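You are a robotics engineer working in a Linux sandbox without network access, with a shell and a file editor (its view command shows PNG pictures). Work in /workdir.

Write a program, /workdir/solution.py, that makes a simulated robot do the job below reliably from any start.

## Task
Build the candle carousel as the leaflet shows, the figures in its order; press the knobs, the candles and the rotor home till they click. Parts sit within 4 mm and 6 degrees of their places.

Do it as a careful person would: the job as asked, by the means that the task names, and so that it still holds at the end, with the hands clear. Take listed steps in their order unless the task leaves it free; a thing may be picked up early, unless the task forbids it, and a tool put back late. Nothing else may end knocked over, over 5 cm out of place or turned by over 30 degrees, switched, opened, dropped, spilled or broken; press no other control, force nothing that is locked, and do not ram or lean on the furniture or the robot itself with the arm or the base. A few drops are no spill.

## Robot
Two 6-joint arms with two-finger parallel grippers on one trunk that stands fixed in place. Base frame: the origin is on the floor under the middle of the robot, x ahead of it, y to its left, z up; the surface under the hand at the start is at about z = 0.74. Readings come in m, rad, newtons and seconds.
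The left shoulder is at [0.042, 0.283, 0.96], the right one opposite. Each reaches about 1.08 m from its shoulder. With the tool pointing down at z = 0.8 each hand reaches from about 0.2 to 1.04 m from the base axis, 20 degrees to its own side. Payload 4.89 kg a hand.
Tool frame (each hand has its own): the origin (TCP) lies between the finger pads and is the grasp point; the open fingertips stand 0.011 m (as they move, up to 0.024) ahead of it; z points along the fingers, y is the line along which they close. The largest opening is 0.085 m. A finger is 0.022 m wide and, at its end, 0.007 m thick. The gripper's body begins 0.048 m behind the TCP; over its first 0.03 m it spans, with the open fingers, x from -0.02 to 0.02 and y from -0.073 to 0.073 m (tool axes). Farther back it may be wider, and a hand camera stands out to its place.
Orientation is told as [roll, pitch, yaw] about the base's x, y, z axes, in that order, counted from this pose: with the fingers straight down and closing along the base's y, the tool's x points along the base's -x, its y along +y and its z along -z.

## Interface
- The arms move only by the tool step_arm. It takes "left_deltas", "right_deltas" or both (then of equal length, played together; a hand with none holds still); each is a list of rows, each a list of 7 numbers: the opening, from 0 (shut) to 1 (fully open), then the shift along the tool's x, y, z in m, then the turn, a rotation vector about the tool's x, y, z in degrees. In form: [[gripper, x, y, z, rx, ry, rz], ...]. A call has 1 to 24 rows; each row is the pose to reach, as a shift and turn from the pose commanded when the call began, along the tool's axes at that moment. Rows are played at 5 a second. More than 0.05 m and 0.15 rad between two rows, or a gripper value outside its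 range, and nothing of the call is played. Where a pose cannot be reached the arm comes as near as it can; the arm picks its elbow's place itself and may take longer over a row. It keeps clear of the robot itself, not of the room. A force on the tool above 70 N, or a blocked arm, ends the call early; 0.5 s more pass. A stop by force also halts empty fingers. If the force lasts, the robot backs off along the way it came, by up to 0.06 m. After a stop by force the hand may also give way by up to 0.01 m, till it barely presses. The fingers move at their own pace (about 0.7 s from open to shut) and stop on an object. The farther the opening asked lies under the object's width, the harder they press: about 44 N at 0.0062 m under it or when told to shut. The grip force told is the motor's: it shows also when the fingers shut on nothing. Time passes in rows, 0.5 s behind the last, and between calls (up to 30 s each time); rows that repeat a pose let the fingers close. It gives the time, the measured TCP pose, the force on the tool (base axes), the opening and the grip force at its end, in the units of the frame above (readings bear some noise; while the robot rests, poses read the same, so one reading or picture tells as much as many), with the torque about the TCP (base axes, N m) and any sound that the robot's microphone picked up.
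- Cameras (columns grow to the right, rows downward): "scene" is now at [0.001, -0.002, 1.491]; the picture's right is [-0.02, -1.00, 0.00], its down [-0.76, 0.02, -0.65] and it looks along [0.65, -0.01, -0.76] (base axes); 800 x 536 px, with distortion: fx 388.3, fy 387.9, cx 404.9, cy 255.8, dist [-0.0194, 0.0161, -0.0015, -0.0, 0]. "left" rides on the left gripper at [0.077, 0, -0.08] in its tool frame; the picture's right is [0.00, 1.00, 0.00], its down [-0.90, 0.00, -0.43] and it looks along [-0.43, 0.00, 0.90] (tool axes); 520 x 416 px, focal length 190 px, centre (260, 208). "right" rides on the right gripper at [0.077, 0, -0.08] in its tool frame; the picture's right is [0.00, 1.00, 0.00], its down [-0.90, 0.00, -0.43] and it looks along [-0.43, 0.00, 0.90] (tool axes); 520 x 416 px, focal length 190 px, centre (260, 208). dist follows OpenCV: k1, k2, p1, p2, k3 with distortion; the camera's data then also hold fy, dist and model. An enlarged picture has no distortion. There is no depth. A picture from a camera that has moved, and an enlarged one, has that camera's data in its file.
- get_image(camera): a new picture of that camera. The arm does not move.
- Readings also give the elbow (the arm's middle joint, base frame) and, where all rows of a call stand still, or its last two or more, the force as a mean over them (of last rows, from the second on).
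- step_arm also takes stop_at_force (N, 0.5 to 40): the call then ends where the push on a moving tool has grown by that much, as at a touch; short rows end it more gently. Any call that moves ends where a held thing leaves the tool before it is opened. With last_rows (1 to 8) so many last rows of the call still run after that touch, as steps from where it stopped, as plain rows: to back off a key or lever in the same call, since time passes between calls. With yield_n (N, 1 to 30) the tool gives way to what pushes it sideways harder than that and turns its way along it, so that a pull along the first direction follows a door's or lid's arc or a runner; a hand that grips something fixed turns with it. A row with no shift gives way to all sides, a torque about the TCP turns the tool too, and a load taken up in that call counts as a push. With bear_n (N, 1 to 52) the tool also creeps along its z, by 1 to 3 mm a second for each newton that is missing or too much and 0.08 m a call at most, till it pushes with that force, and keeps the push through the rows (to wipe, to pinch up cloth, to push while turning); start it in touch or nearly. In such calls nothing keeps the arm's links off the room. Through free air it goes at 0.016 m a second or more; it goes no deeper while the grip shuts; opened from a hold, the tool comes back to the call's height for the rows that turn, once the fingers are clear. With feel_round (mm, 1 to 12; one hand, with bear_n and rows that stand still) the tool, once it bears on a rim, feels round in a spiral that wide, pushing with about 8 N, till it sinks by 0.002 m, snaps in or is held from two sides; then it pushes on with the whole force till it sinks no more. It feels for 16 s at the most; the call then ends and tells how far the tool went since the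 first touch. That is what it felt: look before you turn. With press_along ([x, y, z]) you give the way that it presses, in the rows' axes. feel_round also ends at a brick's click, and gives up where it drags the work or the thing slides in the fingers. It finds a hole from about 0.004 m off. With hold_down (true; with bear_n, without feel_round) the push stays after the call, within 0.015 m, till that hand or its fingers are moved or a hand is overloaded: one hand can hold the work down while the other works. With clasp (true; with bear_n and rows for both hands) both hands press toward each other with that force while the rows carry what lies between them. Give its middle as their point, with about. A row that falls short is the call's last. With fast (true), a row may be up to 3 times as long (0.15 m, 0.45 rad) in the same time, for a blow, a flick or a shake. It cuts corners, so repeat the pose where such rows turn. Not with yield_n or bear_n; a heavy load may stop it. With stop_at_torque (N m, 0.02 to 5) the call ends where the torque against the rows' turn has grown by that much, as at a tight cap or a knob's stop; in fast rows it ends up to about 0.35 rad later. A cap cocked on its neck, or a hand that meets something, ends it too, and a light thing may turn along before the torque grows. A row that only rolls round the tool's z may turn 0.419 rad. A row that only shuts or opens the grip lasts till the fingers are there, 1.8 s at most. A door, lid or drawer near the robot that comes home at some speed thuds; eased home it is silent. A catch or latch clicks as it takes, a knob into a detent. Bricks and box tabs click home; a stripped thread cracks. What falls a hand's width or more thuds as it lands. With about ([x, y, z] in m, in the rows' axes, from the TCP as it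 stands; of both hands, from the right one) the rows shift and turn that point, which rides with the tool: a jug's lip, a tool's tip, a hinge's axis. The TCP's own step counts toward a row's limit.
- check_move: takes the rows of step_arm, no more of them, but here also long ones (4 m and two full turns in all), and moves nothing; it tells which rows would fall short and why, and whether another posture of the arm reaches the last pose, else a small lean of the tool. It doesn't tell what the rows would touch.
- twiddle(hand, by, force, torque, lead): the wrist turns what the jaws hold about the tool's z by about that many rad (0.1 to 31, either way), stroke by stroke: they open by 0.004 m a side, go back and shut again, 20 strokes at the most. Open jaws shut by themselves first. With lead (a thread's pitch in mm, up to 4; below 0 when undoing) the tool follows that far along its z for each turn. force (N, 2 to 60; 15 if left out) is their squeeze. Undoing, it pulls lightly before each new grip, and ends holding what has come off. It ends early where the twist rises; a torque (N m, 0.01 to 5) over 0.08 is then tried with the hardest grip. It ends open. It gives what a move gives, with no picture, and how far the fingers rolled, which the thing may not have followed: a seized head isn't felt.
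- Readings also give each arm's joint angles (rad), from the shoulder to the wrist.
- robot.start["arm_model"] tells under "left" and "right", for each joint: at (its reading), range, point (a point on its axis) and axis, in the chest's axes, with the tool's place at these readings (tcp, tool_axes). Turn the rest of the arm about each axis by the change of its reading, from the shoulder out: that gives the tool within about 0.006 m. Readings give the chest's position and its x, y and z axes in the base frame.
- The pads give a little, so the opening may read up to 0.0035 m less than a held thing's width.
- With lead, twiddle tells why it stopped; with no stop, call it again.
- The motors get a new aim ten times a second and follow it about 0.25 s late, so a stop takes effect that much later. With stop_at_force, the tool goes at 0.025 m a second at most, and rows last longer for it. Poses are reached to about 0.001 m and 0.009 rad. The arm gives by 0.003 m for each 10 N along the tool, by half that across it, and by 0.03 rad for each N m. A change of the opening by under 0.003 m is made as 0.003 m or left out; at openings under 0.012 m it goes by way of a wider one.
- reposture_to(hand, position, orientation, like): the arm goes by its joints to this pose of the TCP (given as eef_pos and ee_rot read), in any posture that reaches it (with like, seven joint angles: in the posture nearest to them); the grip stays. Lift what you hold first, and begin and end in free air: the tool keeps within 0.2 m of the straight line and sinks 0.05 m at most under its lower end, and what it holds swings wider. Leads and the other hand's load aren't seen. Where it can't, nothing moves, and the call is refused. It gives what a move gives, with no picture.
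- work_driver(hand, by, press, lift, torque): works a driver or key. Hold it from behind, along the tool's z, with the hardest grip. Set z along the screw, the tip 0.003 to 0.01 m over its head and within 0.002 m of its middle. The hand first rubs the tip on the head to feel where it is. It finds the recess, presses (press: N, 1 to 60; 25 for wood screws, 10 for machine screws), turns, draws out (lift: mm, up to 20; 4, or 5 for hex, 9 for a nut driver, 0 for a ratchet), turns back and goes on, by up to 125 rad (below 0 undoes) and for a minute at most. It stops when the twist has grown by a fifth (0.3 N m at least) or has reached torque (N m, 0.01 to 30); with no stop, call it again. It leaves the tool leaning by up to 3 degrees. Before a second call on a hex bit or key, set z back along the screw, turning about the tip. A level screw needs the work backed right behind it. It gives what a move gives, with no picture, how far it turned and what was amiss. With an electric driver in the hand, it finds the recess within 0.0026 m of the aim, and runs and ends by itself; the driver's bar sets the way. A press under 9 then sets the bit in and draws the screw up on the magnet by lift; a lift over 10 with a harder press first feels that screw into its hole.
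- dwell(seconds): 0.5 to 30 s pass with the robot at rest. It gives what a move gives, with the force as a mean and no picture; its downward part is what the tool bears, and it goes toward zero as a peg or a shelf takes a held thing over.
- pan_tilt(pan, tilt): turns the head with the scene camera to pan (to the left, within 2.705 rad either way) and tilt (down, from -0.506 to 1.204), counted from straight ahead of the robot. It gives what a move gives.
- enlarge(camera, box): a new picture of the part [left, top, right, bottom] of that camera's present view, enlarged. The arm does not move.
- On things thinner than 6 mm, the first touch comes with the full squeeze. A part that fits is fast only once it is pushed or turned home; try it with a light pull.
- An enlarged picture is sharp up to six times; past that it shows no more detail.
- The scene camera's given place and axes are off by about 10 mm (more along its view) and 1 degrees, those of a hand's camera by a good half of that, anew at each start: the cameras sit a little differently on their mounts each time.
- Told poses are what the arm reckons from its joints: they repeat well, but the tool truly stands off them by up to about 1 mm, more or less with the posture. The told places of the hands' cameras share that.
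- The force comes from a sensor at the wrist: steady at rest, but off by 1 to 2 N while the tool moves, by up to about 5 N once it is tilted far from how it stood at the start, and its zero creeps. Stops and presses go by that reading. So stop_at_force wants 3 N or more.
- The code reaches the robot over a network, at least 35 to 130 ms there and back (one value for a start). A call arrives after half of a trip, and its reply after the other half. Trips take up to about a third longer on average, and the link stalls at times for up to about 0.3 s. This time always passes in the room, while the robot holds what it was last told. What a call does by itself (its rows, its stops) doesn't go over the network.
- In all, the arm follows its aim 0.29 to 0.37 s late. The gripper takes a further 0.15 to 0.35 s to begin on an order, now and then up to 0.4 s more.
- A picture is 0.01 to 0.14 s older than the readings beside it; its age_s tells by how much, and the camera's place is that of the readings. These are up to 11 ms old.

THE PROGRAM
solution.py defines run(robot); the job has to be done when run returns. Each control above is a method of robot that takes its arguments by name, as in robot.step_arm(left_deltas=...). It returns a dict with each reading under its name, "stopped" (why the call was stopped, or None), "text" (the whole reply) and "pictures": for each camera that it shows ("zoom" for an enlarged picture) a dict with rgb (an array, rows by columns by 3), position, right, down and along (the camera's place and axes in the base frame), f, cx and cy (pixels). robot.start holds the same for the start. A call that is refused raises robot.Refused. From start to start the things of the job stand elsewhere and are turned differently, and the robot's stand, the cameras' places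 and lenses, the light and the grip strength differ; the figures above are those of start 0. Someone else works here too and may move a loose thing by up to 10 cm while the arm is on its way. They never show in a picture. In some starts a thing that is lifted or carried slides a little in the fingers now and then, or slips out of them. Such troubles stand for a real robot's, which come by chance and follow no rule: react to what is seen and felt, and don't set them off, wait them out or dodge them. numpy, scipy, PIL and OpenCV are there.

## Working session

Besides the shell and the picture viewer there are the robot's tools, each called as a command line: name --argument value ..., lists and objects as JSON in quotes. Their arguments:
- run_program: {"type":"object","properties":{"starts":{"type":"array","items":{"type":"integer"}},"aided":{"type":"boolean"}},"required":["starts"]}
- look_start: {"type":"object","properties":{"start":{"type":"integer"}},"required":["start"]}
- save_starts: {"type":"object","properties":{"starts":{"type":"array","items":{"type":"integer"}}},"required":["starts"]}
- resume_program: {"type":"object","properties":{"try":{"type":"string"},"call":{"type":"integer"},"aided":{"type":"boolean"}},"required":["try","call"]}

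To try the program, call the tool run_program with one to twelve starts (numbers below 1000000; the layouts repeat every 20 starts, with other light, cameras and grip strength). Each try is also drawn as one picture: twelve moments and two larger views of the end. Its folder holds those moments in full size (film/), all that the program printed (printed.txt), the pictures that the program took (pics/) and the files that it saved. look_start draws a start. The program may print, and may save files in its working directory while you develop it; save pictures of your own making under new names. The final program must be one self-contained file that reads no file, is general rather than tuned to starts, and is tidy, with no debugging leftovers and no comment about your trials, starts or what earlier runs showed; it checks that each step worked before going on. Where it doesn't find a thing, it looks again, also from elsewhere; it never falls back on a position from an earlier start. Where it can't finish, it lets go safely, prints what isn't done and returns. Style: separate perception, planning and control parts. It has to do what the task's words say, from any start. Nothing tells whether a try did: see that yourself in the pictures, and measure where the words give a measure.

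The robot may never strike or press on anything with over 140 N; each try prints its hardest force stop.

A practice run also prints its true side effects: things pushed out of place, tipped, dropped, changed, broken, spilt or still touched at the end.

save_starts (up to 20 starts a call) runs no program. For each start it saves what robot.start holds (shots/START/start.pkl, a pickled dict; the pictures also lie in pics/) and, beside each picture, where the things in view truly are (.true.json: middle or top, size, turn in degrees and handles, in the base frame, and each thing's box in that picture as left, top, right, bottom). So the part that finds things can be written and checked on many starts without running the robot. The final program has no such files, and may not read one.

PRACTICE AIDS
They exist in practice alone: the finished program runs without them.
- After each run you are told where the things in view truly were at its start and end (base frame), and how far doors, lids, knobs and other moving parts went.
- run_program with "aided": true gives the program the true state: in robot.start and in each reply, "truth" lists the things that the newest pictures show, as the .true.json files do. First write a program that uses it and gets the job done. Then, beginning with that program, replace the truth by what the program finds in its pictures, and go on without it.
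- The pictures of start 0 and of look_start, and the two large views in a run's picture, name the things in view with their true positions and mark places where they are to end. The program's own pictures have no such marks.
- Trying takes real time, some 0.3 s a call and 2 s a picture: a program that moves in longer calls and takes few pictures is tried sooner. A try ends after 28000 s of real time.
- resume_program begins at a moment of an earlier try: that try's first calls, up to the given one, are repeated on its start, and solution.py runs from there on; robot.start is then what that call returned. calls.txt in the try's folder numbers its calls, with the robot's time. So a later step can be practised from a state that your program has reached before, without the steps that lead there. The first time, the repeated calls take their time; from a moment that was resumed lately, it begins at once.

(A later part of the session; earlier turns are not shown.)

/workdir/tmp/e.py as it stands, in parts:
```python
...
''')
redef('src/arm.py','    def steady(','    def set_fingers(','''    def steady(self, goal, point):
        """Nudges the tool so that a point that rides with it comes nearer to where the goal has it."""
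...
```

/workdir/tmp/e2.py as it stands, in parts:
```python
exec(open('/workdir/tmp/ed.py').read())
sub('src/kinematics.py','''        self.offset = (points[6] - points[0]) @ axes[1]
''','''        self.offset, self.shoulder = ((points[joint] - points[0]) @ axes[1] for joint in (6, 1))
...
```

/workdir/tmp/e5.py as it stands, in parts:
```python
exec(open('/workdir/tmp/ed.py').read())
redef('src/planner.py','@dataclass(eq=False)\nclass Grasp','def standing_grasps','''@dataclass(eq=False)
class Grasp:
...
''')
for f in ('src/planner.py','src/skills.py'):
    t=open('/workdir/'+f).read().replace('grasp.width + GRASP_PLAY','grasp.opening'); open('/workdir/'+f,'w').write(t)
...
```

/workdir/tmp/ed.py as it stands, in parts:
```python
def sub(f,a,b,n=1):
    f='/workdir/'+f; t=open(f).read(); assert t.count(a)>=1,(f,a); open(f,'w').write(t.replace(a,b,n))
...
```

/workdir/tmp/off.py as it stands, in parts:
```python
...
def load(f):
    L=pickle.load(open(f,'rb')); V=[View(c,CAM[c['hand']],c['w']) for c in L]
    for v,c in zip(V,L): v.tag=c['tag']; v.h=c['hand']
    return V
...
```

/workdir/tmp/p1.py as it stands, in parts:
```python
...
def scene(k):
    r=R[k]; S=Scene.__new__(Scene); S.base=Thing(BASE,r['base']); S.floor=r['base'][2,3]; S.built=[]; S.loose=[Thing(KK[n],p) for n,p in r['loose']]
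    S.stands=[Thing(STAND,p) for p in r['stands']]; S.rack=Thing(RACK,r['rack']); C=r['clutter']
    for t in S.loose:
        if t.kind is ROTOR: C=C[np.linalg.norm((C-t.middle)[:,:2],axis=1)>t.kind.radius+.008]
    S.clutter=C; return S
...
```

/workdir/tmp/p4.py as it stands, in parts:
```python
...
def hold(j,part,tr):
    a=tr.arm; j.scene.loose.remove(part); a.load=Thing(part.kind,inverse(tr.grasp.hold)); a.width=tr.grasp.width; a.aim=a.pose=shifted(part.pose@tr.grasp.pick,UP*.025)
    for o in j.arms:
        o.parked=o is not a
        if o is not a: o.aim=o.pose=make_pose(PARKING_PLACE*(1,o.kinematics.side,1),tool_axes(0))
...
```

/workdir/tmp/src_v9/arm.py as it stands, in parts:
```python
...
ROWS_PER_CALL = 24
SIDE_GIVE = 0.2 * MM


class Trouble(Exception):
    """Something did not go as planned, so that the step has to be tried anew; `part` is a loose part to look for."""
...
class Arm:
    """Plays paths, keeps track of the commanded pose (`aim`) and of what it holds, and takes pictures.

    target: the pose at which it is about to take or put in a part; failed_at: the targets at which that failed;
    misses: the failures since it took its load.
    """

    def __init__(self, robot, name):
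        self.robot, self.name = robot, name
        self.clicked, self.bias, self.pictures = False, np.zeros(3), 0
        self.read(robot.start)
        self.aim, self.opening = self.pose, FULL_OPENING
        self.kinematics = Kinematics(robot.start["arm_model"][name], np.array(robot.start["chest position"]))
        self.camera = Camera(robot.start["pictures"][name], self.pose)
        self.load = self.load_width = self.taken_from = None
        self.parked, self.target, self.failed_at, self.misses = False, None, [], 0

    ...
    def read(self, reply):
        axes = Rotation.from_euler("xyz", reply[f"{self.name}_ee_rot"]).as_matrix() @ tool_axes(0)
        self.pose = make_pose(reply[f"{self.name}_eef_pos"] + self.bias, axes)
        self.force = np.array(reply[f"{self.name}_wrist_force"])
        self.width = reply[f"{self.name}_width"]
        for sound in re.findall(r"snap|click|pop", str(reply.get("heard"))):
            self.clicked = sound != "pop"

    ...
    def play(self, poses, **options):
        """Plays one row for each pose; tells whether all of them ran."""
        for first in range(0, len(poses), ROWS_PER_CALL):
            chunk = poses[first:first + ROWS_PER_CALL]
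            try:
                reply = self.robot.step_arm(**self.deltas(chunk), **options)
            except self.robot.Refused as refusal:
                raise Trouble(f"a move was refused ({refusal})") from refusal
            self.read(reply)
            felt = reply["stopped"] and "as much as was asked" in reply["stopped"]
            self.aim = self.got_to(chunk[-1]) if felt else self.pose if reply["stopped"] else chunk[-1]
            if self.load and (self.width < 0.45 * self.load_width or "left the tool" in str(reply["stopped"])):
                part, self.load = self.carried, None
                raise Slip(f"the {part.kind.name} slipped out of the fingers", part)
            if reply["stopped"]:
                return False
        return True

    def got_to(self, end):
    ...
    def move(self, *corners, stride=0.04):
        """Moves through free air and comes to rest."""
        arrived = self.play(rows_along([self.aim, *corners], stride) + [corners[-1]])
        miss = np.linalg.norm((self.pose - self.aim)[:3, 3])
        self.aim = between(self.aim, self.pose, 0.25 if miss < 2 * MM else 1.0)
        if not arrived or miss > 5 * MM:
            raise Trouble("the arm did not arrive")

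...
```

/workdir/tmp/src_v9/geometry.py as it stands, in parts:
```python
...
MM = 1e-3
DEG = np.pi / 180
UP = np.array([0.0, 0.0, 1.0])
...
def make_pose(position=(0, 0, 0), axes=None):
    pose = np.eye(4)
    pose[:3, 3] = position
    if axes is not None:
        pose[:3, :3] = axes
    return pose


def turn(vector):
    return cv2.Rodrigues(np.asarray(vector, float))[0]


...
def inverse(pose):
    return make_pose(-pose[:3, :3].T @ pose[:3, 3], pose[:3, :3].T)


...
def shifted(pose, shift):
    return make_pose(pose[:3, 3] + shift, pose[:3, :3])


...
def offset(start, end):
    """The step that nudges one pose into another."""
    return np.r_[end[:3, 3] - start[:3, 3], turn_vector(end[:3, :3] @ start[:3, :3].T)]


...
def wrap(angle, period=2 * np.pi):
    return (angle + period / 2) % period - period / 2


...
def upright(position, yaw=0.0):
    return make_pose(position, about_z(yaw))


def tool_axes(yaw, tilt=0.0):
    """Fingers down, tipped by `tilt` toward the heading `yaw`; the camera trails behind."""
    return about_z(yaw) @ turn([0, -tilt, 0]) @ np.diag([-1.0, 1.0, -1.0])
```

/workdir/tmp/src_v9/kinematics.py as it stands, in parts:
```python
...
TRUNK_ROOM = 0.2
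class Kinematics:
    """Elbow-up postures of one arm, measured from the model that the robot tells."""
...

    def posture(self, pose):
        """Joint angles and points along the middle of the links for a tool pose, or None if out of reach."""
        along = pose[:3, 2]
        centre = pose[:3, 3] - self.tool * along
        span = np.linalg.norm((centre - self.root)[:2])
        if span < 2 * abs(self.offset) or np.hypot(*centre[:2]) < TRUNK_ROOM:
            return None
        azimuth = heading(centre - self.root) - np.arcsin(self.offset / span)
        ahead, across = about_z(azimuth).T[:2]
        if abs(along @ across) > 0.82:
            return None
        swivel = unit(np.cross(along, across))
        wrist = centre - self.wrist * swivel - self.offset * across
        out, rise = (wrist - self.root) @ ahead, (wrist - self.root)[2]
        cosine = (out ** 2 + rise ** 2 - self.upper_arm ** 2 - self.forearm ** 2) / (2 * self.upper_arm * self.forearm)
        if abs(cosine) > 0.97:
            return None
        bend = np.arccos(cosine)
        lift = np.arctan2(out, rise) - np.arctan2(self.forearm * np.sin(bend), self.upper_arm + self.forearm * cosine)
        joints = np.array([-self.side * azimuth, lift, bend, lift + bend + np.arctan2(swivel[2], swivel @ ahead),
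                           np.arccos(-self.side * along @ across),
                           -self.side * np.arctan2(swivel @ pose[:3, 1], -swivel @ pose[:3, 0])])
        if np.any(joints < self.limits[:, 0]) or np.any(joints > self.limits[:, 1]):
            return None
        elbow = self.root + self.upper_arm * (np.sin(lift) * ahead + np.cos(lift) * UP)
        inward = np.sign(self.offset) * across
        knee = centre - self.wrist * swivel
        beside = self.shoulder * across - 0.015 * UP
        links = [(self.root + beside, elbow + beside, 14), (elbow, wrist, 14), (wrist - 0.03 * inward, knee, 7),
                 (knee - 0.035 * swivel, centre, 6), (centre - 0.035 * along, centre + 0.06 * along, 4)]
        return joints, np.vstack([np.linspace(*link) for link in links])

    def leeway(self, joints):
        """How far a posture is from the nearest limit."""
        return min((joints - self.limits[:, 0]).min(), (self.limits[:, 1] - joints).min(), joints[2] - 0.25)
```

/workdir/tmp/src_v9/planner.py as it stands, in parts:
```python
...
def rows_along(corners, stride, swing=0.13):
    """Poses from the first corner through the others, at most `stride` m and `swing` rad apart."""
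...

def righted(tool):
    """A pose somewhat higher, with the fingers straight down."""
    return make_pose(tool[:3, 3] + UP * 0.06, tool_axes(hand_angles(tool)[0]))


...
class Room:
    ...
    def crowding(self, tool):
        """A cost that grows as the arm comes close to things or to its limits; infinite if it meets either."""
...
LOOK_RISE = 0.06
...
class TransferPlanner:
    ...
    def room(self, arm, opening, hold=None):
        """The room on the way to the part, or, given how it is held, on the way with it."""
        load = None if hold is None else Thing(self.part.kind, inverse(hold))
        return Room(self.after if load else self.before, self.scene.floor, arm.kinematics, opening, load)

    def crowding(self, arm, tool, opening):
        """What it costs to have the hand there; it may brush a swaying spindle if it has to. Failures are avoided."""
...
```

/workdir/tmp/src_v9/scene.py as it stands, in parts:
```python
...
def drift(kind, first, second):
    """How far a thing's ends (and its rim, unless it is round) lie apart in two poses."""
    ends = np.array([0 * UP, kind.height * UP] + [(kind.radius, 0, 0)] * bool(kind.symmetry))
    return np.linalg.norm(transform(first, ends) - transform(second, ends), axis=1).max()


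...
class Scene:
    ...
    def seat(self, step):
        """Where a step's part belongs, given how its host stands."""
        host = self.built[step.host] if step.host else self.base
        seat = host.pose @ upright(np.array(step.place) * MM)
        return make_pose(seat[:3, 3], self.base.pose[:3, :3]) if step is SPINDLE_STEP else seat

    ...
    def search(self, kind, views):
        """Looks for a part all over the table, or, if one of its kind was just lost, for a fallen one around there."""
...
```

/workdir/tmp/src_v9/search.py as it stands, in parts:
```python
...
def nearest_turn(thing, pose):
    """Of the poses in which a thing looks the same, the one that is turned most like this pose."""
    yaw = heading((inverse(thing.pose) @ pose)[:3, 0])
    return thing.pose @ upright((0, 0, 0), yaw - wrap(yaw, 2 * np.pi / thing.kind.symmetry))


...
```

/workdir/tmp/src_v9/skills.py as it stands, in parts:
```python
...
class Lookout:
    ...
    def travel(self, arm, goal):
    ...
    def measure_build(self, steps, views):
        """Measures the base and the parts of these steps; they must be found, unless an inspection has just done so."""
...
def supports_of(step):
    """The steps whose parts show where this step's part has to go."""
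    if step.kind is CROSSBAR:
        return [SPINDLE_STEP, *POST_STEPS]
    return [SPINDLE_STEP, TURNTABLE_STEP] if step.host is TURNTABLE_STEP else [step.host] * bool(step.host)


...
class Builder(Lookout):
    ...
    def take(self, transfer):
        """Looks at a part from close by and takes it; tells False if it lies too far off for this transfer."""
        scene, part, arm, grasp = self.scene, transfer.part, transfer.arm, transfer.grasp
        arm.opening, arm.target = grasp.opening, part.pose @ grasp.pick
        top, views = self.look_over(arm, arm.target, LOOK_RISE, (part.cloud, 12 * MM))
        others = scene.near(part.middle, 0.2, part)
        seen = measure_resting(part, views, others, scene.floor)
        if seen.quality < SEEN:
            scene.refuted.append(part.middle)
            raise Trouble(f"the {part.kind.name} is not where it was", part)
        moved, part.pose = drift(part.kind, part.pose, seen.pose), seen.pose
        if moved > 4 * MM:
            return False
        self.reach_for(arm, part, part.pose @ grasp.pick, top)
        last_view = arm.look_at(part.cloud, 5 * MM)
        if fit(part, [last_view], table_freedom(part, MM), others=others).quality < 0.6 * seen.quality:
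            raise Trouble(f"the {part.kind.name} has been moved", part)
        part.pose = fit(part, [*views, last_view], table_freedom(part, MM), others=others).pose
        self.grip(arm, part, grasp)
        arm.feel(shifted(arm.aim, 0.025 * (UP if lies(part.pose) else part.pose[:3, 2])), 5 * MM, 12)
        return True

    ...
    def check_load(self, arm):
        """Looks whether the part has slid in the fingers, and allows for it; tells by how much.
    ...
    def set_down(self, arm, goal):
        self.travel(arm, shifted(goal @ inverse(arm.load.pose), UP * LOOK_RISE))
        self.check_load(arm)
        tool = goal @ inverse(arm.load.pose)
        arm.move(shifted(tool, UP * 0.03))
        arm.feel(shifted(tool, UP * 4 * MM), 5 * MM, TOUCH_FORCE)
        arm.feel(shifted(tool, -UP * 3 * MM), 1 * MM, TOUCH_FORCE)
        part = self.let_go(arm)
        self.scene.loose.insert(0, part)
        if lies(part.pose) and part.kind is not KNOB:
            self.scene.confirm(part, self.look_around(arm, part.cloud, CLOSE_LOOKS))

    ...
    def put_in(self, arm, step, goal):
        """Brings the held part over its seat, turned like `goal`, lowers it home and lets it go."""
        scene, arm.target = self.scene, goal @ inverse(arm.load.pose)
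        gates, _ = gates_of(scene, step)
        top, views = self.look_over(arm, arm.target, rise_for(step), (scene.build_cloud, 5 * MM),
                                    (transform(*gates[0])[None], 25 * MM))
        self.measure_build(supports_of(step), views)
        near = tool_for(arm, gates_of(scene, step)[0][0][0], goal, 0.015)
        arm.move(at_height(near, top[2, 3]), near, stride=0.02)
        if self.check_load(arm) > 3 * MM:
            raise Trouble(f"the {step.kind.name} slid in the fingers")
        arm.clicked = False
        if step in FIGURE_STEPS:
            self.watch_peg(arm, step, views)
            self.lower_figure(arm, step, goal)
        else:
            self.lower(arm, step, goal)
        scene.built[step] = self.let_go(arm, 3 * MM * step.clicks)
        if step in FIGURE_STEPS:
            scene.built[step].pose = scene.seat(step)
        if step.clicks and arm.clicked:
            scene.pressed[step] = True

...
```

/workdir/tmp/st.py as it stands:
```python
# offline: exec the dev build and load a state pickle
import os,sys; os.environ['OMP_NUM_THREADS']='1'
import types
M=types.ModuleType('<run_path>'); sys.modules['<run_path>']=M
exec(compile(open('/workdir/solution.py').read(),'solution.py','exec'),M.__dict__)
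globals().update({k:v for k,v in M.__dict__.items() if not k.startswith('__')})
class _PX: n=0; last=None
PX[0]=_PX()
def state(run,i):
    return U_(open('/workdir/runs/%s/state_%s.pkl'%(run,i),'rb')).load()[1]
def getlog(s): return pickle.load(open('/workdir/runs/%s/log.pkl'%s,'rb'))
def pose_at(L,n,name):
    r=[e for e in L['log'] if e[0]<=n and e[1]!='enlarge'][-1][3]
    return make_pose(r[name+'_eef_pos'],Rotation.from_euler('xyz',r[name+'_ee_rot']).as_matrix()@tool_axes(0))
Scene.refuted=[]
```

```bash
cd /workdir && cat > tmp/e1.py <<'E'
exec(open('tmp/ed.py').read())
sub('src/search.py','''    return thing.pose @ upright((0, 0, 0), yaw - wrap(yaw, 2 * np.pi / thing.kind.symmetry))
''','''    left_over = wrap(yaw, 2 * np.pi / thing.kind.symmetry) if thing.kind.symmetry else 0
    return thing.pose @ upright((0, 0, 0), yaw - left_over)
''')
sub('src/kinematics.py','''    def posture(self, pose):
        """Joint angles and points along the middle of the links for a tool pose, or None if out of reach."""
''','''    def posture(self, pose, slack=0.0):
        """Joint angles and points along the middle of the links for a tool pose, or None if out of reach.

        slack: how far the limits are stretched, in radians.
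        """
''')
sub('src/kinematics.py','np.hypot(*centre[:2]) < TRUNK_ROOM:','np.hypot(*centre[:2]) < TRUNK_ROOM * (1 - slack):')
sub('src/kinematics.py','abs(along @ across) > 0.82:','abs(along @ across) > np.sin(0.96 + slack):')
sub('src/kinematics.py','abs(cosine) > 0.97:','abs(cosine) > np.cos(0.245 - slack):')
sub('src/kinematics.py','np.any(joints < self.limits[:, 0]) or np.any(joints > self.limits[:, 1])','np.any(joints < self.limits[:, 0] - slack) or np.any(joints > self.limits[:, 1] + slack)')
sub('src/kinematics.py','''    def leeway(''','''    def reaches(self, pose):
        """Whether a pose is at most a little beyond the limits that plans keep to."""
        return self.posture(pose, 0.1) is not None

    def leeway(''')
sub('src/arm.py','''        """Plays one row for each pose; tells whether all of them ran."""
        for first in range(0, len(poses), ROWS_PER_CALL):
            chunk = poses[first:first + ROWS_PER_CALL]
''','''        """Plays one row for each pose, as far as they are within reach; tells whether all of them ran."""
        if self.jolts >= MOST_JOLTS:
            raise Trouble(f"the {self.name} arm is stuck")
        rows = self.within_reach(poses)
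        for first in range(0, len(rows), ROWS_PER_CALL):
            chunk = rows[first:first + ROWS_PER_CALL]
''')
sub('src/arm.py','''            if reply["stopped"]:
                return False
        return True
''','''            self.jolts = self.jolts + 1 if reply["stopped"] and not felt else 0
            if reply["stopped"]:
                return False
        return len(rows) == len(poses)

    def within_reach(self, poses):
        reaches = self.kinematics.reaches
        return list(itertools.takewhile(reaches, poses)) if reaches(self.aim) else poses
''')
sub('src/arm.py','''        arrived = self.play(rows_along([self.aim, *corners], stride) + [corners[-1]])
''','''        poses = rows_along([self.aim, *corners], stride) + [corners[-1]]
        if len(self.within_reach(poses)) < len(poses):
            raise Trouble("a move is out of reach")
        arrived = self.play(poses)
''')
sub('src/arm.py','SIDE_GIVE = 0.2 * MM\n','SIDE_GIVE = 0.2 * MM\nMOST_JOLTS = 3\n')
sub('src/arm.py','''    misses: the failures since it took its load.
''','''    misses: the failures since it took its load; jolts: the calls in a row that an overload has ended.
''')
sub('src/arm.py','self.clicked, self.bias, self.pictures = False, np.zeros(3), 0','self.clicked, self.bias, self.pictures, self.jolts = False, np.zeros(3), 0, 0')
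sub('src/planner.py','''def righted(tool):''','''def strays(planned, tool):
    """Whether a tool pose lies too far from the planned one for the plan to hold."""
    return np.any(np.linalg.norm(offset(planned, tool).reshape(2, 3), axis=1) > (6 * MM, 8 * DEG))


def righted(tool):''')
sub('src/skills.py','''        moved, part.pose = drift(part.kind, part.pose, seen.pose), seen.pose
        if moved > 4 * MM:
            return False
''','''        expected, part.pose = part.pose, nearest_turn(seen, part.pose)
        if drift(part.kind, expected, part.pose) > 4 * MM or strays(arm.target, part.pose @ grasp.pick):
            return False
''')
sub('src/skills.py','''        self.measure_build(supports_of(step), views)
        near =''','''        self.measure_build(supports_of(step), views)
        if np.linalg.norm((scene.seat(step) - goal)[:3, 3]) > 10 * MM:
            raise Trouble(f"the place for the {step.kind.name} has moved")
        near =''')
sub('src/skills.py','''        self.travel(arm, shifted(goal @ inverse(arm.load.pose), UP * LOOK_RISE))
        self.check_load(arm)
        tool = goal @ inverse(arm.load.pose)
''','''        planned = goal @ inverse(arm.load.pose)
        self.travel(arm, shifted(planned, UP * LOOK_RISE))
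        self.check_load(arm)
        tool = goal @ inverse(arm.load.pose)
        if strays(planned, tool) and self.room(arm).crowding(tool) == np.inf:
            raise Trouble(f"the {arm.load.kind.name} slid in the fingers")
''')
E
python tmp/e1.py && ./mk "" && cat > tmp/c2.py <<'E'
exec(open('tmp/st.py').read())
import glob
for d in sorted(glob.glob('/workdir/runs/03[013]_start*'))+sorted(glob.glob('/workdir/runs/02[5-9]_start*')):
    run=d.split('/')[-1]
    try: L=getlog(run)
    except Exception: continue
    st=L['start']; K={h:Kinematics(st['arm_model'][h],np.array(st['chest position'])) for h in('left','right')}
    def P(r,h): return make_pose(r[h+'_eef_pos'],Rotation.from_euler('xyz',r[h+'_ee_rot']).as_matrix()@tool_axes(0))
    last={h:P(st,h) for h in K}; bad=[]; strict=0
    for n,name,kw,r in L['log']:
        if name!='step_arm': continue
        h=[k for k in kw if k.endswith('deltas')][0].split('_')[0]
        ps=[last[h]@make_pose(row[1:4],turn(np.array(row[4:])*DEG)) for row in kw[h+'_deltas']]
        if not all(map(K[h].reaches,ps)): bad.append((n,K[h].reaches(last[h])))
        strict+=any(K[h].posture(p) is None for p in ps)
        last[h]=P(r,h)
    print(run,strict,bad[:6])
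E
python tmp/c2.py
```

```text
2903 lines
030_start34 0 []
030_start35 1 []
030_start36 0 []
030_start37 0 []
030_start38 0 []
030_start39 0 []
031_start34 0 []
031_start37 9 []
031_start40 0 []
031_start41 1 []
031_start50 0 []
031_start51 0 []
031_start52 1 []
031_start53 0 []
033_start41 0 []
033_start42 0 []
033_start43 1 []
033_start44 54 [(330, True), (331, False), (332, False), (333, False), (334, False), (335, False)]
033_start45 0 []
033_start46 0 []
033_start47 0 []
033_start48 0 []
033_start49 0 []
025_start25 23 [(580, True), (581, False), (582, False), (583, False), (584, False), (585, False)]
025_start27 26 []
025_start28 23 [(315, True), (316, False), (317, False), (318, False), (319, False), (320, False)]
025_start29 19 [(557, True), (558, False), (559, False), (560, False), (561, False), (562, False)]
026_start25 1 []
026_start27 1 []
026_start28 0 []
026_start29 0 []
027_start25 0 []
027_start28 0 []
027_start29 6 [(999, True), (1000, False)]
027_start33 12 []
028_start30 0 []
028_start33 0 []
029_start31 0 []
029_start33 1 []
```

```bash
cd /workdir && sed -n 1,308p src/vision.py
```

```text
from leaflet import *
# ======================================================================================
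# Perception, part 1: views, and fitting a known shape to the edges in them.
# ======================================================================================

SHAPE_DOUBT = 0.3 * MM
MOUNT_DOUBT = (0.006, 0.006, 0.01, 0.012, 0.012, 0.012)


class Camera:
    """A hand camera: its told mount, the correction found for it, and how it sees the table's colour."""

    def __init__(self, picture, tool):
        self.mount = make_pose(CAMERA_PLACE, (inverse(tool) @ told_pose(picture))[:3, :3])
        self.optics = picture["f"], picture["cx"], picture["cy"]
        self.size = picture["rgb"].shape[1::-1]
        self.correction = np.eye(4)
        self.table_tone = np.zeros(3)

    def box_around(self, tool, points, room):
        """The part of the picture that shows these points with some room (m) around them."""
        focal, cx, cy = self.optics
        local = transform(inverse(tool @ self.mount @ self.correction), points)
        depth = np.maximum(local[:, 2:], 0.02)
        pixels, pad = local[:, :2] / depth * focal + (cx, cy), focal * room / depth
        low, high = (pixels - pad).min(axis=0), (pixels + pad).max(axis=0)
        size = np.array(self.size, float)
        half = size / 2 * np.clip(((high - low) / size).max(), 1 / 6, 1)
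        centre = np.clip((low + high) / 2, half, size - half)
        return [int(round(value)) for value in (*(centre - half), *(centre + half))]


def told_pose(picture):
    left, _, right = np.linalg.svd(np.c_[picture["right"], picture["down"], picture["along"]])
    return make_pose(picture["position"], left @ right)


def tone_of(rgb):
    """Log brightness, log red / green and log green / blue."""
    logs = np.log(rgb.astype(np.float32) + 6)
    red, green, blue = logs[..., 0], logs[..., 1], logs[..., 2]
    return np.stack([logs.mean(axis=-1), red - green, green - blue], axis=-1)


def ramp(value, zero, one):
    return np.clip((value - zero) / (one - zero), 0, 1)


def lookup(image, pixels):
    """Bilinear samples of an image at an array of (column, row)."""
    flat = pixels.reshape(-1, 2).astype(np.float32)
    padded = np.zeros((-(-max(len(flat), 1) // 1024) * 1024, 2), np.float32)
    padded[:len(flat)] = flat
    samples = cv2.remap(image, padded.reshape(-1, 1024, 2), None, cv2.INTER_LINEAR, borderMode=cv2.BORDER_REPLICATE)
    return samples.reshape(len(padded), -1)[:len(flat)].reshape(pixels.shape[:-1] + image.shape[2:])


# Colours, told by their tone relative to the table top, which cancels the light and the camera's cast.
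COLOURS = {
    "red": lambda light, red, yellow: ramp(red, 0.4, 0.65),
    "green": lambda light, red, yellow: ramp(red, -0.3, -0.5),
    "white": lambda light, red, yellow: ramp(yellow, -0.06, -0.16) * ramp(red, 0.02, -0.05)
    * ramp(red, -0.45, -0.3) * ramp(light, -0.9, -0.6),
    "black": lambda light, red, yellow: ramp(light, -0.2, -0.55) * ramp(red + yellow, -0.12, -0.3),
    "walnut": lambda light, red, yellow: ramp(light, -0.12, -0.32) * ramp(red - 0.5 * yellow, 0.04, 0.12)
    * ramp(red, 0.85, 0.6),
    "brass": lambda light, red, yellow: ramp(yellow, 0.2, 0.5) * ramp(red, -0.4, -0.25),
    "beech": lambda light, red, yellow: ramp(yellow, 0.04, 0.1) * ramp(yellow, 0.55, 0.4) * ramp(red, 0.02, 0.06)
    * ramp(red, 0.45, 0.3),
    "pale": lambda light, red, yellow: ramp(light, -0.1, 0.35) * ramp(yellow, -0.32, -0.22),
    "paper": lambda light, red, yellow: ndimage.binary_fill_holes((red + yellow < -0.18) & (light > -1.2)),
    "table": lambda light, red, yellow: ramp(np.abs(red), 0.13, 0.08) * ramp(np.abs(yellow), 0.17, 0.11)
    * ramp(light, -0.9, -0.6),
}


class View:
    """One picture with the camera's place; the hand that carries the camera, and its load, hide part of it."""

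    def __init__(self, picture, camera, opening, load=None):
        self.rgb, self.camera, self.told = picture["rgb"], camera, told_pose(picture)
        self.focal = picture["f"]
        self.centre = np.array([picture["cx"], picture["cy"]]) - 0.5
        self.size = np.array(self.rgb.shape[1::-1])
        self.tool = self.told @ inverse(camera.mount)
        self.screens = [([block for block, _ in hand_blocks(opening) if block not in CAMERA_BLOCKS], self.tool)]
        if load:
            self.screens.append((load.kind.solids, self.tool @ load.pose))
        self.cache = {}
        self.mask([])

    @property
    def pose(self):
        return self.told @ self.camera.correction

    def project(self, points):
        local = transform(inverse(self.pose), points)
        return local[..., :2] / np.maximum(local[..., 2:], 1e-3) * self.focal + self.centre

    def shows(self, pixels, border=2):
        return np.all((pixels > border) & (pixels < self.size - 1 - border), axis=-1)

    def mask(self, things):
        """Takes the pixels that the hand and these things cover out of the search for other things."""
        self.masked = np.zeros(self.rgb.shape[:2], np.uint8)
        for solids, frame in (*self.screens, *((thing.kind.solids, thing.pose) for thing in things)):
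            for solid in solids:
                points = transform(frame, solid.shell)
                points = points[transform(inverse(self.pose), points)[:, 2] > 0.01]
                if len(points) > 2:
                    hull = cv2.convexHull(np.round(self.project(points)).astype(np.int32))
                    cv2.fillConvexPoly(self.masked, hull, 1)
                    cv2.polylines(self.masked, [hull], True, 1, 3)

    def pixel_size(self, point):
        return max(transform(inverse(self.pose), point)[2], 0.02) / self.focal

    def smooth(self, blur):
        blur = round(2 * blur) / 2
        if blur not in self.cache:
            self.cache[blur] = cv2.GaussianBlur(np.log(self.rgb.astype(np.float32) + 25), (0, 0), blur)
        return self.cache[blur]

    def colour(self, name):
        if name not in self.cache:
            tone = tone_of(cv2.GaussianBlur(self.rgb, (0, 0), 0.8)) - self.camera.table_tone
            self.cache[name] = COLOURS[name](*np.moveaxis(tone, -1, 0)).astype(np.float32)
        return self.cache[name]

    def outline(self, kind, pose, others=()):
        """The visible edges of a thing, as points and tangents in its own frame."""
        place = self.pose[:3, 3]
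        eye = transform(inverse(pose), place)
        spacing = max(4 * self.pixel_size(transform(pose, kind.middle)), 0.6 * MM)
        points, tangents = map(np.vstack, zip(*(solid.edges(eye, spacing) for solid in kind.solids)))
        keep = self.shows(self.project(transform(pose, points)))
        points, tangents = points[keep], tangents[keep]
        screens = [(kind.solids, pose), *self.screens, *((other.kind.solids, other.pose) for other in others)]
        for (solids, frame), margin in zip(screens, [0.15 * MM] + [-0.4 * MM] * len(screens)):
            into = inverse(frame)
            keep = ~hidden_by(solids, transform(into @ pose, points), transform(into, place), margin)
            points, tangents = points[keep], tangents[keep]
        return points, tangents

    def normals(self, points, tangents):
        run = unit(self.project(points + 0.1 * MM * tangents) - self.project(points))
        return np.stack([run[..., 1], -run[..., 0]], axis=-1)

    def match(self, points, tangents, reach):
        """Finds an edge within `reach` pixels of each point.

        Gives how each point's image moves across its edge as the point moves, the gaps, and the contrasts.
        """
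        pixels, normals = self.project(points), self.normals(points, tangents)
        offsets = np.arange(-np.ceil(2 * reach) - 3, np.ceil(2 * reach) + 4) / 2
        across = pixels[:, None] + offsets[:, None] * normals[:, None]
        along = normals[:, None, ::-1] * (1.5, -1.5)
        profile = sum(lookup(self.smooth(1.0), across + k * along) for k in (-1, 0, 1)) / 3
        slope, offsets = np.linalg.norm(profile[:, 2:] - profile[:, :-2], axis=-1), offsets[1:-1]
        peaks = (slope[:, 1:-1] >= slope[:, :-2]) & (slope[:, 1:-1] >= slope[:, 2:])
        merit = np.sqrt(slope[:, 1:-1]) * peaks * np.exp(-(offsets[1:-1] / reach) ** 2)
        rows, best = np.arange(len(points)), merit.argmax(axis=1) + 1
        before, peak, after = (slope[rows, best + k] for k in (-1, 0, 1))
        gaps = offsets[best] + 0.25 * np.clip((before - after) / np.minimum(before - 2 * peak + after, -1e-9), -2, 2)
        return self.motion(points, normals), gaps, ramp(peak * (merit.max(axis=1) > 0), 0.012, 0.045)

    def motion(self, points, directions):
        """How fast each point's image moves in its direction as the point moves along x, y and z."""
        slant = np.sum(directions * (self.project(points) - self.centre), axis=1, keepdims=True) / self.focal
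        depth = transform(inverse(self.pose), points)[:, 2:]
        return np.c_[directions, -slant] @ self.pose[:3, :3].T * self.focal / depth


@dataclass(eq=False)
class Thing:
    """A thing at a pose; quality is the share of its visible outline that was found on edges."""
    kind: Kind
    pose: np.ndarray
    quality: float = 1.0

    @property
    def middle(self):
        return transform(self.pose, self.kind.middle)

    @property
    def cloud(self):
        return transform(self.pose, self.kind.cloud)


def shifts(*vectors):
    """Ways in which a pose may be off, as rows of (shift, turn), each one standard deviation long."""
    return np.c_[np.array(vectors, float), np.zeros((len(vectors), 3))]


def turns(pose, pivot, *vectors):
    return np.c_[np.cross(vectors, pose[:3, 3] - pivot), np.array(vectors, float)]


def best_aligned(kind, poses, views, step, others=(), pull=0.0):
    """Of nearby poses, `step` metres apart, the one whose outline lies on the most edges, with its score.

    pull: the share of its score that a pose loses for each metre that it is from the middle one.
    """
    poses = np.array(poses)
    nominal, scores = poses[len(poses) // 2], np.zeros(len(poses))
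    for view in views:
        points, tangents = view.outline(kind, nominal, others)
        if len(points) < 8:
            continue
        pick = np.linspace(0, len(points) - 1, min(len(points), 220)).astype(int)
        points, tangents = points[pick], tangents[pick]
        blur = np.clip(0.45 * step / view.pixel_size(transform(nominal, kind.middle)), 1.0, 5.0)
        image = view.smooth(blur)
        for chunk in np.array_split(np.arange(len(poses)), len(poses) // 1500 + 1):
            axes = poses[chunk, :3, :3].transpose(0, 2, 1)
            world = points @ axes + poses[chunk, None, :3, 3]
            pixels, normals = view.project(world), blur * view.normals(world, tangents @ axes)
            across, along = (np.linalg.norm(lookup(image, pixels + d) - lookup(image, pixels - d), axis=-1)
                             for d in (normals, normals[..., ::-1] * (1, -1)))
            contrast = np.maximum(across - along, 0)
            scores[chunk] += np.sum(contrast / (contrast + 0.12) * view.shows(pixels), axis=1)
    scores = (scores + 1) * (1 - pull * np.linalg.norm((poses - nominal)[:, :3] @ np.r_[kind.middle, 1], axis=1))
    return scores.max(), poses[scores.argmax()]


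def edge_equations(view, pose, outline, reach):
    """Weighted least-squares rows for a shift and turn of the pose, and how many points sit on edges."""
    points, tangents = transform(pose, outline[0]), outline[1] @ pose[:3, :3].T
    doubt = SHAPE_DOUBT / view.pixel_size(points.mean(axis=0))
    reach = max(reach, 1.5 * doubt)
    motion, gaps, contrast = view.match(points, tangents, reach)
    weights = contrast / (1 + (gaps / (0.35 * reach)) ** 2) * min(1.0, 60 / len(points)) / (0.6 ** 2 + doubt ** 2)
    rows = np.c_[motion, np.cross(points - pose[:3, 3], motion)]
    return rows, gaps, weights, np.sum(contrast * ramp(np.abs(gaps) / max(1.0, 0.7 * doubt), 1.8, 1.0))


def fit(thing, views, freedom, start=None, slack=1.5 * MM, others=()):
    """Refines a thing's pose on the edges, within `freedom` of its present pose."""
    pose = thing.pose if start is None else start
    state = np.linalg.lstsq(freedom.T, offset(thing.pose, pose), rcond=None)[0]
    for round_, share in enumerate((1, 1, 0.7, 0.5, 0.35, 0.25, 0.2, 0.2)):
        if round_ in (0, 3):
            outlines = [(view, view.outline(thing.kind, pose, others)) for view in views]
            outlines = [(view, outline) for view, outline in outlines if len(outline[0]) >= 8]
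        system, pull, found = np.eye(len(state)), -state, 0.0
        for view, outline in outlines:
            reach = np.clip(share * slack / view.pixel_size(transform(pose, thing.kind.middle)), 2.0, 14.0)
            rows, gaps, weights, hits = edge_equations(view, pose, outline, reach)
            rows = rows @ freedom.T
            system, pull, found = system + rows.T * weights @ rows, pull + rows.T @ (weights * gaps), found + hits
        step = np.linalg.solve(system, pull)
        state, pose = state + step, nudged(pose, step @ freedom)
    return Thing(thing.kind, pose, found / max(sum(len(outline[0]) for _, outline in outlines), 1))


def pose_grid(pose, *sweeps):
    """Poses around one pose; each sweep is (row of shift and turn for one step, steps to either side)."""
    ranges = [np.arange(-count, count + 1) for _, count in sweeps]
    steps = np.array(list(itertools.product(*ranges))) @ np.array([row for row, _ in sweeps])
    poses = np.tile(np.eye(4), (len(steps), 1, 1))
    poses[:, :3, :3] = Rotation.from_rotvec(steps[:, 3:]).as_matrix() @ pose[:3, :3]
    poses[:, :3, 3] = pose[:3, 3] + steps[:, :3]
    return poses


def point_equations(view, pose, points, targets):
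    """Least-squares rows, gaps and weights that bring points of a thing onto given pixels."""
    points, directions = np.tile(transform(pose, points), (2, 1)), np.repeat(np.eye(2), len(points), axis=0)
    motion = view.motion(points, directions)
    gaps = np.sum((np.tile(targets, (2, 1)) - view.project(points)) * directions, axis=1)
    return np.c_[motion, np.cross(points - pose[:3, 3], motion)], gaps, np.ones(len(gaps))


def calibration_step(prior, pose, equations, base_doubt):
    """One step toward the camera mounts and the base pose that meet each (view, rows, gaps, weights)."""
    cameras = list(dict.fromkeys(view.camera for view, *_ in equations))
    doubts = np.r_[base_doubt, np.tile(MOUNT_DOUBT, len(cameras))]
    system = np.eye(len(doubts))
    pull = -np.concatenate([offset(prior, pose), *(offset(np.eye(4), each.correction) for each in cameras)]) / doubts
    for view, rows, gaps, weights in equations:
        axes, lever = view.pose[:3, :3], pose[:3, 3] - view.pose[:3, 3]
        own = -np.c_[rows[:, :3] @ axes, (rows[:, 3:] + np.cross(lever, rows[:, :3])) @ axes]
        rows = np.hstack([rows, *(own * (each is view.camera) for each in cameras)]) * doubts
        system, pull = system + rows.T * weights @ rows, pull + rows.T @ (weights * gaps)
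    steps = (np.linalg.solve(system, pull) * doubts).reshape(-1, 6)
    for camera, step in zip(cameras, steps[1:]):
        camera.correction = camera.correction @ nudged(np.eye(4), step)
    return nudged(pose, steps[0])


def calibrate(views, base, slack, base_doubt, sightings=()):
    """Finds the cameras' true mounts, with the base's pose, from views of the base from several sides.

    sightings: (view, the base where that view shows it), to start from if a mount is far off.
    """
    pose, points = base.pose, circle(70, 25) * MM
    targets = [(view, view.project(transform(seen.pose, points))) for view, seen in sightings]
    for _ in range(3 if targets else 0):
        equations = [(view, *point_equations(view, pose, points, pixels)) for view, pixels in targets]
        pose = calibration_step(base.pose, pose, equations, base_doubt)
    for round_, share in enumerate((1, 1, 0.7, 0.5, 0.3, 0.2, 0.1, 0.1, 0.1, 0.1)):
        if round_ in (0, 4):
            outlines = [(view, view.outline(BASE, pose)) for view in views]
            outlines = [(view, outline) for view, outline in outlines if len(outline[0]) >= 40]
        reaches = [np.clip(share * slack / view.pixel_size(pose[:3, 3]), 2.0, 10.0) for view, _ in outlines]
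        found = [(view, *edge_equations(view, pose, outline, reach)) for (view, outline), reach in zip(outlines, reaches)]
        pose = calibration_step(base.pose, pose, [each[:4] for each in found], base_doubt)
    return Thing(BASE, pose, sum(each[4] for each in found) / max(sum(len(outline[0]) for _, outline in outlines), 1))
```

```bash
cd /workdir && sed -n 1,143p src/search.py; grep "TR " runs/035_start47/full.txt | cut -c1-200; cat tmp/dr.py
```

```text
from vision import *
# ======================================================================================
# Perception, part 2: searching the table for things.
# ======================================================================================

TABLE_HEIGHT = 0.74
WORK_AREA = np.array([(0.2, -0.75), (1.15, 0.75)])

# How far the base's pose may be off (m, rad). Close views cannot tell its turn from a roll of the camera.
ROUGH_BASE_DOUBT = (0.02, 0.02, 0.0003, 0.001, 0.001, 0.05)
CLOSE_BASE_DOUBT = (0.02, 0.02, 0.002, 0.001, 0.001, 0.0002)


def table_grid(area, spacing, height):
    xs, ys = (np.arange(low, high, spacing) for low, high in area.T)
    return np.stack(np.meshgrid(xs, ys, [height], indexing="ij"), axis=-1)[:, :, 0]


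def table_tone(views):
    """The commonest tone in the middle of the table."""
    grid = table_grid(np.array([(0.35, -0.45), (0.85, 0.45)]), 0.01, TABLE_HEIGHT)
    pixels = [view.project(grid) for view in views]
    tones = np.vstack([tone_of(lookup(view.rgb, at[view.shows(at)])) for view, at in zip(views, pixels)])
    tone = np.median(tones, axis=0)
    for _ in range(6):
        tone = np.median(tones[np.all(np.abs(tones - tone) < (0.4, 0.08, 0.1), axis=1)], axis=0)
    return tone


def colour_sums(name, points, views):
    """How much of a colour the views see at each point, and how many of them see the point."""
    total, count = np.zeros((2, *points.shape[:-1]), np.float32)
    for view in views:
        pixels = view.project(points)
        seen = view.shows(pixels)
        seen[seen] = lookup(view.masked, pixels[seen]) == 0
        total[seen] += lookup(view.colour(name), pixels[seen])
        count += seen
    return total, count


def colour_scores(kind, poses, views):
    """How well the colours fit a thing of this kind at each pose: 1 at best, 0 on the bare table."""
    if len(poses) > 4000:
        return np.concatenate([colour_scores(kind, half, views) for half in np.array_split(poses, 2)])

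    def share(name, points):
        world = (points * MM) @ poses[:, :3, :3].transpose(0, 2, 1) + poses[:, None, :3, 3]
        total, count = colour_sums(name, world, views)
        return total / (count + 0.06 * np.sqrt(len(views))), count > 0

    marks = np.mean([share(*mark)[0].mean(axis=1) for mark in kind.marks], axis=0)
    spill, seen = share(*kind.margins)
    return marks - spill.sum(axis=1) / np.maximum(seen.sum(axis=1), 1)


@functools.lru_cache
def lying_pose(kind):
    """How a round part lies on its side: its top toward x, its middle over the origin."""
    weight = np.average(kind.cloud[:, 2], weights=np.hypot(*kind.cloud[:, :2].T)) * UP
    choices = [turn([0, angle * DEG, 0]) for angle in np.arange(80, 110, 0.25)]
    axes = max(choices, key=lambda axes: ((kind.cloud - weight) @ axes[2]).min())
    return make_pose(-(axes @ kind.middle) * (1, 1, 0) - UP * (kind.cloud @ axes[2]).min(), axes)


def resting_poses(kind, lying, spacing):
    """The ways in which a thing can rest with its middle over the origin."""
    if lying:
        count = int(np.clip(np.pi * kind.height / spacing, 16, 72))
        return np.array([upright((0, 0, 0), yaw) @ lying_pose(kind) for yaw in np.arange(count) * 2 * np.pi / count])
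    period = 2 * np.pi / max(kind.symmetry, 1)
    count = int(period * kind.radius / spacing / 1.5) if kind.symmetry and not kind.wheel else 1
    return np.array([upright((0, 0, 0), yaw) for yaw in np.arange(count) * period / count])


def even_odds(points):
    return 1.0


def candidates(kind, lying, views, floor, limit, area=WORK_AREA, odds=even_odds):
    """The poses in which the colours look most like a thing of this kind, best first; odds: a weight for each place."""
    spacing = np.clip(kind.radius / 10, 3 * MM, 20 * MM)
    rests = resting_poses(kind, lying, spacing)
    marks, margins = (transform(rests[0], points * MM) for _, points in (kind.marks[0], kind.margins))
    core, rim = (points[np.hypot(*points[:, :2].T).argmin()] for points in (marks, margins))
    grid = table_grid(area, spacing, floor)
    total, count = colour_sums(kind.marks[0][0], grid + UP * core[2], views)
    inside = ndimage.maximum_filter(total / (count + 0.1), 2 * round(np.hypot(*core[:2]) / spacing) + 1)
    outside = ndimage.minimum_filter(total / (count + 0.1), 2 * round(np.hypot(*rim[:2]) / spacing) + 5)
    spots = grid[inside - outside > 0.3]
    if not len(spots):
        return []
    poses = np.tile(rests, (len(spots), 1, 1, 1))
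    poses[:, :, :3, 3] += spots[:, None]
    poses = poses.reshape(-1, 4, 4)
    middles, found = poses[:, :3, :3] @ kind.middle + poses[:, :3, 3], []
    scores = colour_scores(kind, poses, views)
    scores *= (scores > 0.1) * odds(middles)
    while len(found) < limit and scores.max() > 0:
        best = scores.argmax()
        found.append(poses[best])
        scores[np.linalg.norm(middles - middles[best], axis=1) < max(kind.radius, kind.height / 2 * lying, 15 * MM)] = 0
    return found


def aligned(kind, pose, views, reach, others=(), turn_known=True):
    """The pose slid over the table by up to `reach`, and turned, till its outline lies on edges."""
    step, middle = reach / 3, transform(pose, kind.middle)
    slides = [(row, 3) for row in shifts((step, 0, 0), (0, step, 0))]
    if not (kind.symmetry or lies(pose)):
        return best_aligned(kind, pose_grid(pose, *slides), views, step, others)[1]
    swing = min(step / max(kind.radius, kind.height / 2), 8 * DEG)
    sweep = (turns(pose, middle, UP * swing)[0], 3)
    pose = best_aligned(kind, pose_grid(pose, *slides, sweep), views, step, others)[1]
    if kind.wheel and not turn_known:
        sweep = (np.r_[0, 0, 0, UP * 2.5 * DEG], 4)
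        starts = [pose @ upright((0, 0, 0), yaw) for yaw in np.arange(0, 2 * np.pi / kind.symmetry, 22.5 * DEG)]
        slides = [(row / 2, 1) for row, _ in slides]
        pose = max((best_aligned(kind, pose_grid(start, *slides, sweep), views, step, others) for start in starts),
                   key=lambda found: found[0])[1]
    return pose


def table_freedom(thing, reach):
    """How a thing that rests on a level surface may be off."""
    freedom = shifts((reach, 0, 0), (0, reach, 0), (0, 0, 1.2 * MM))
    if thing.kind.symmetry or lies(thing.pose):
        freedom = np.vstack([freedom, turns(thing.pose, thing.middle, UP * 10 * DEG)])
    return freedom


def sharpen(thing, views, reach, others=(), turn_known=True):
    """Measures a resting thing that is within `reach` of where it is thought to be."""
    start = Thing(thing.kind, aligned(thing.kind, thing.pose, views, reach, others, turn_known))
    return fit(start, views, table_freedom(start, reach), slack=reach / 2, others=others)


def nearest_turn(thing, pose):
    """Of the poses in which a thing looks the same, the one that is turned most like this pose."""
    yaw = heading((inverse(thing.pose) @ pose)[:3, 0])
    left_over = wrap(yaw, 2 * np.pi / thing.kind.symmetry) if thing.kind.symmetry else 0
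    return thing.pose @ upright((0, 0, 0), yaw - left_over)

[219] TR  held bear [519 -20 767] 0 spin [513 -24 850] 5 turn [517 -21 796] 5 gnom [486 -39 814] 2
[222] TR  open bear [519 -20 767] 0 spin [512 -24 850] 5 turn [517 -21 797] 5 gnom [484 -40 813] 5
[224] TR  up bear [519 -20 767] 0 spin [512 -24 850] 5 turn [517 -21 797] 6 gnom [484 -40 813] 6
[226] TR  late bear [519 -20 767] 0 spin [512 -24 850] 5 turn [517 -21 797] 6 gnom [484 -40 813] 6
[230] TR  clear bear [519 -20 767] 0 spin [512 -24 850] 5 turn [517 -21 797] 6 gnom [484 -40 813] 6
[234] TR  push 2 bear [518 -20 767] 1 spin [512 -25 850] 6 turn [517 -21 797] 6 gnom [483 -41 813] 6
[236] TR  push 4 bear [518 -20 767] 2 spin [510 -26 850] 7 turn [516 -22 797] 8 gnom [482 -42 812] 8
[238] TR  push 6 bear [518 -20 770] 35 spin [477 -46 839] 35 turn [503 -29 795] 32 gnom [467 -51 793] 32
# drop dataset: samples() -> (run, stock index, kind, place, truth things)
exec(open('/workdir/tmp/st.py').read())
import re as _re
NAMES={'spindle bearing':'bearing','carousel spindle':'spindle','carousel turntable':'turntable','wooden fir':'fir','wooden snowman':'snowman','wooden gnome':'gnome','carousel post':'post','carousel crossbar':'crossbar','post knob':'knob','carousel rotor':'rotor','carousel candle':'candle'}
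def truth_upto(L,lo,hi):
    best=[]
    for e in L['log']:
        if lo<=e[0]<=hi and e[3].get('truth'):
            T=e[3]['truth']; T=T['things'] if isinstance(T,dict) else T
            for t in T:
                if not any(b['name']==t['name'] and np.linalg.norm(np.subtract(b['centre'],t['centre']))<.008 for b in best): best.append(t)
    return best
def mkview(L,r,cams):
    key=r['mount'].tobytes()
    if key not in cams:
        cam=cams[key]=Camera.__new__(Camera); cam.mount=r['mount']; cam.correction=r['corr'].copy(); cam.table_tone=r['tone']
    v=View(dict(r['pic'],n=r['n'],rgb=cv2.imdecode(L['pics'][r['n']],1)[...,::-1].copy()),cams[key],r['opening'],r['load'] and Thing(KINDS[r['load'][0]],r['load'][1])); v.n=r['n']; return v
def stock(run,L,k):
    n,(s,recs)=U_(open('/workdir/runs/%s/stock_%d.pkl'%(run,k),'rb')).load(); cams={}
    return n,s,[mkview(L,r,cams) for r in recs]
```

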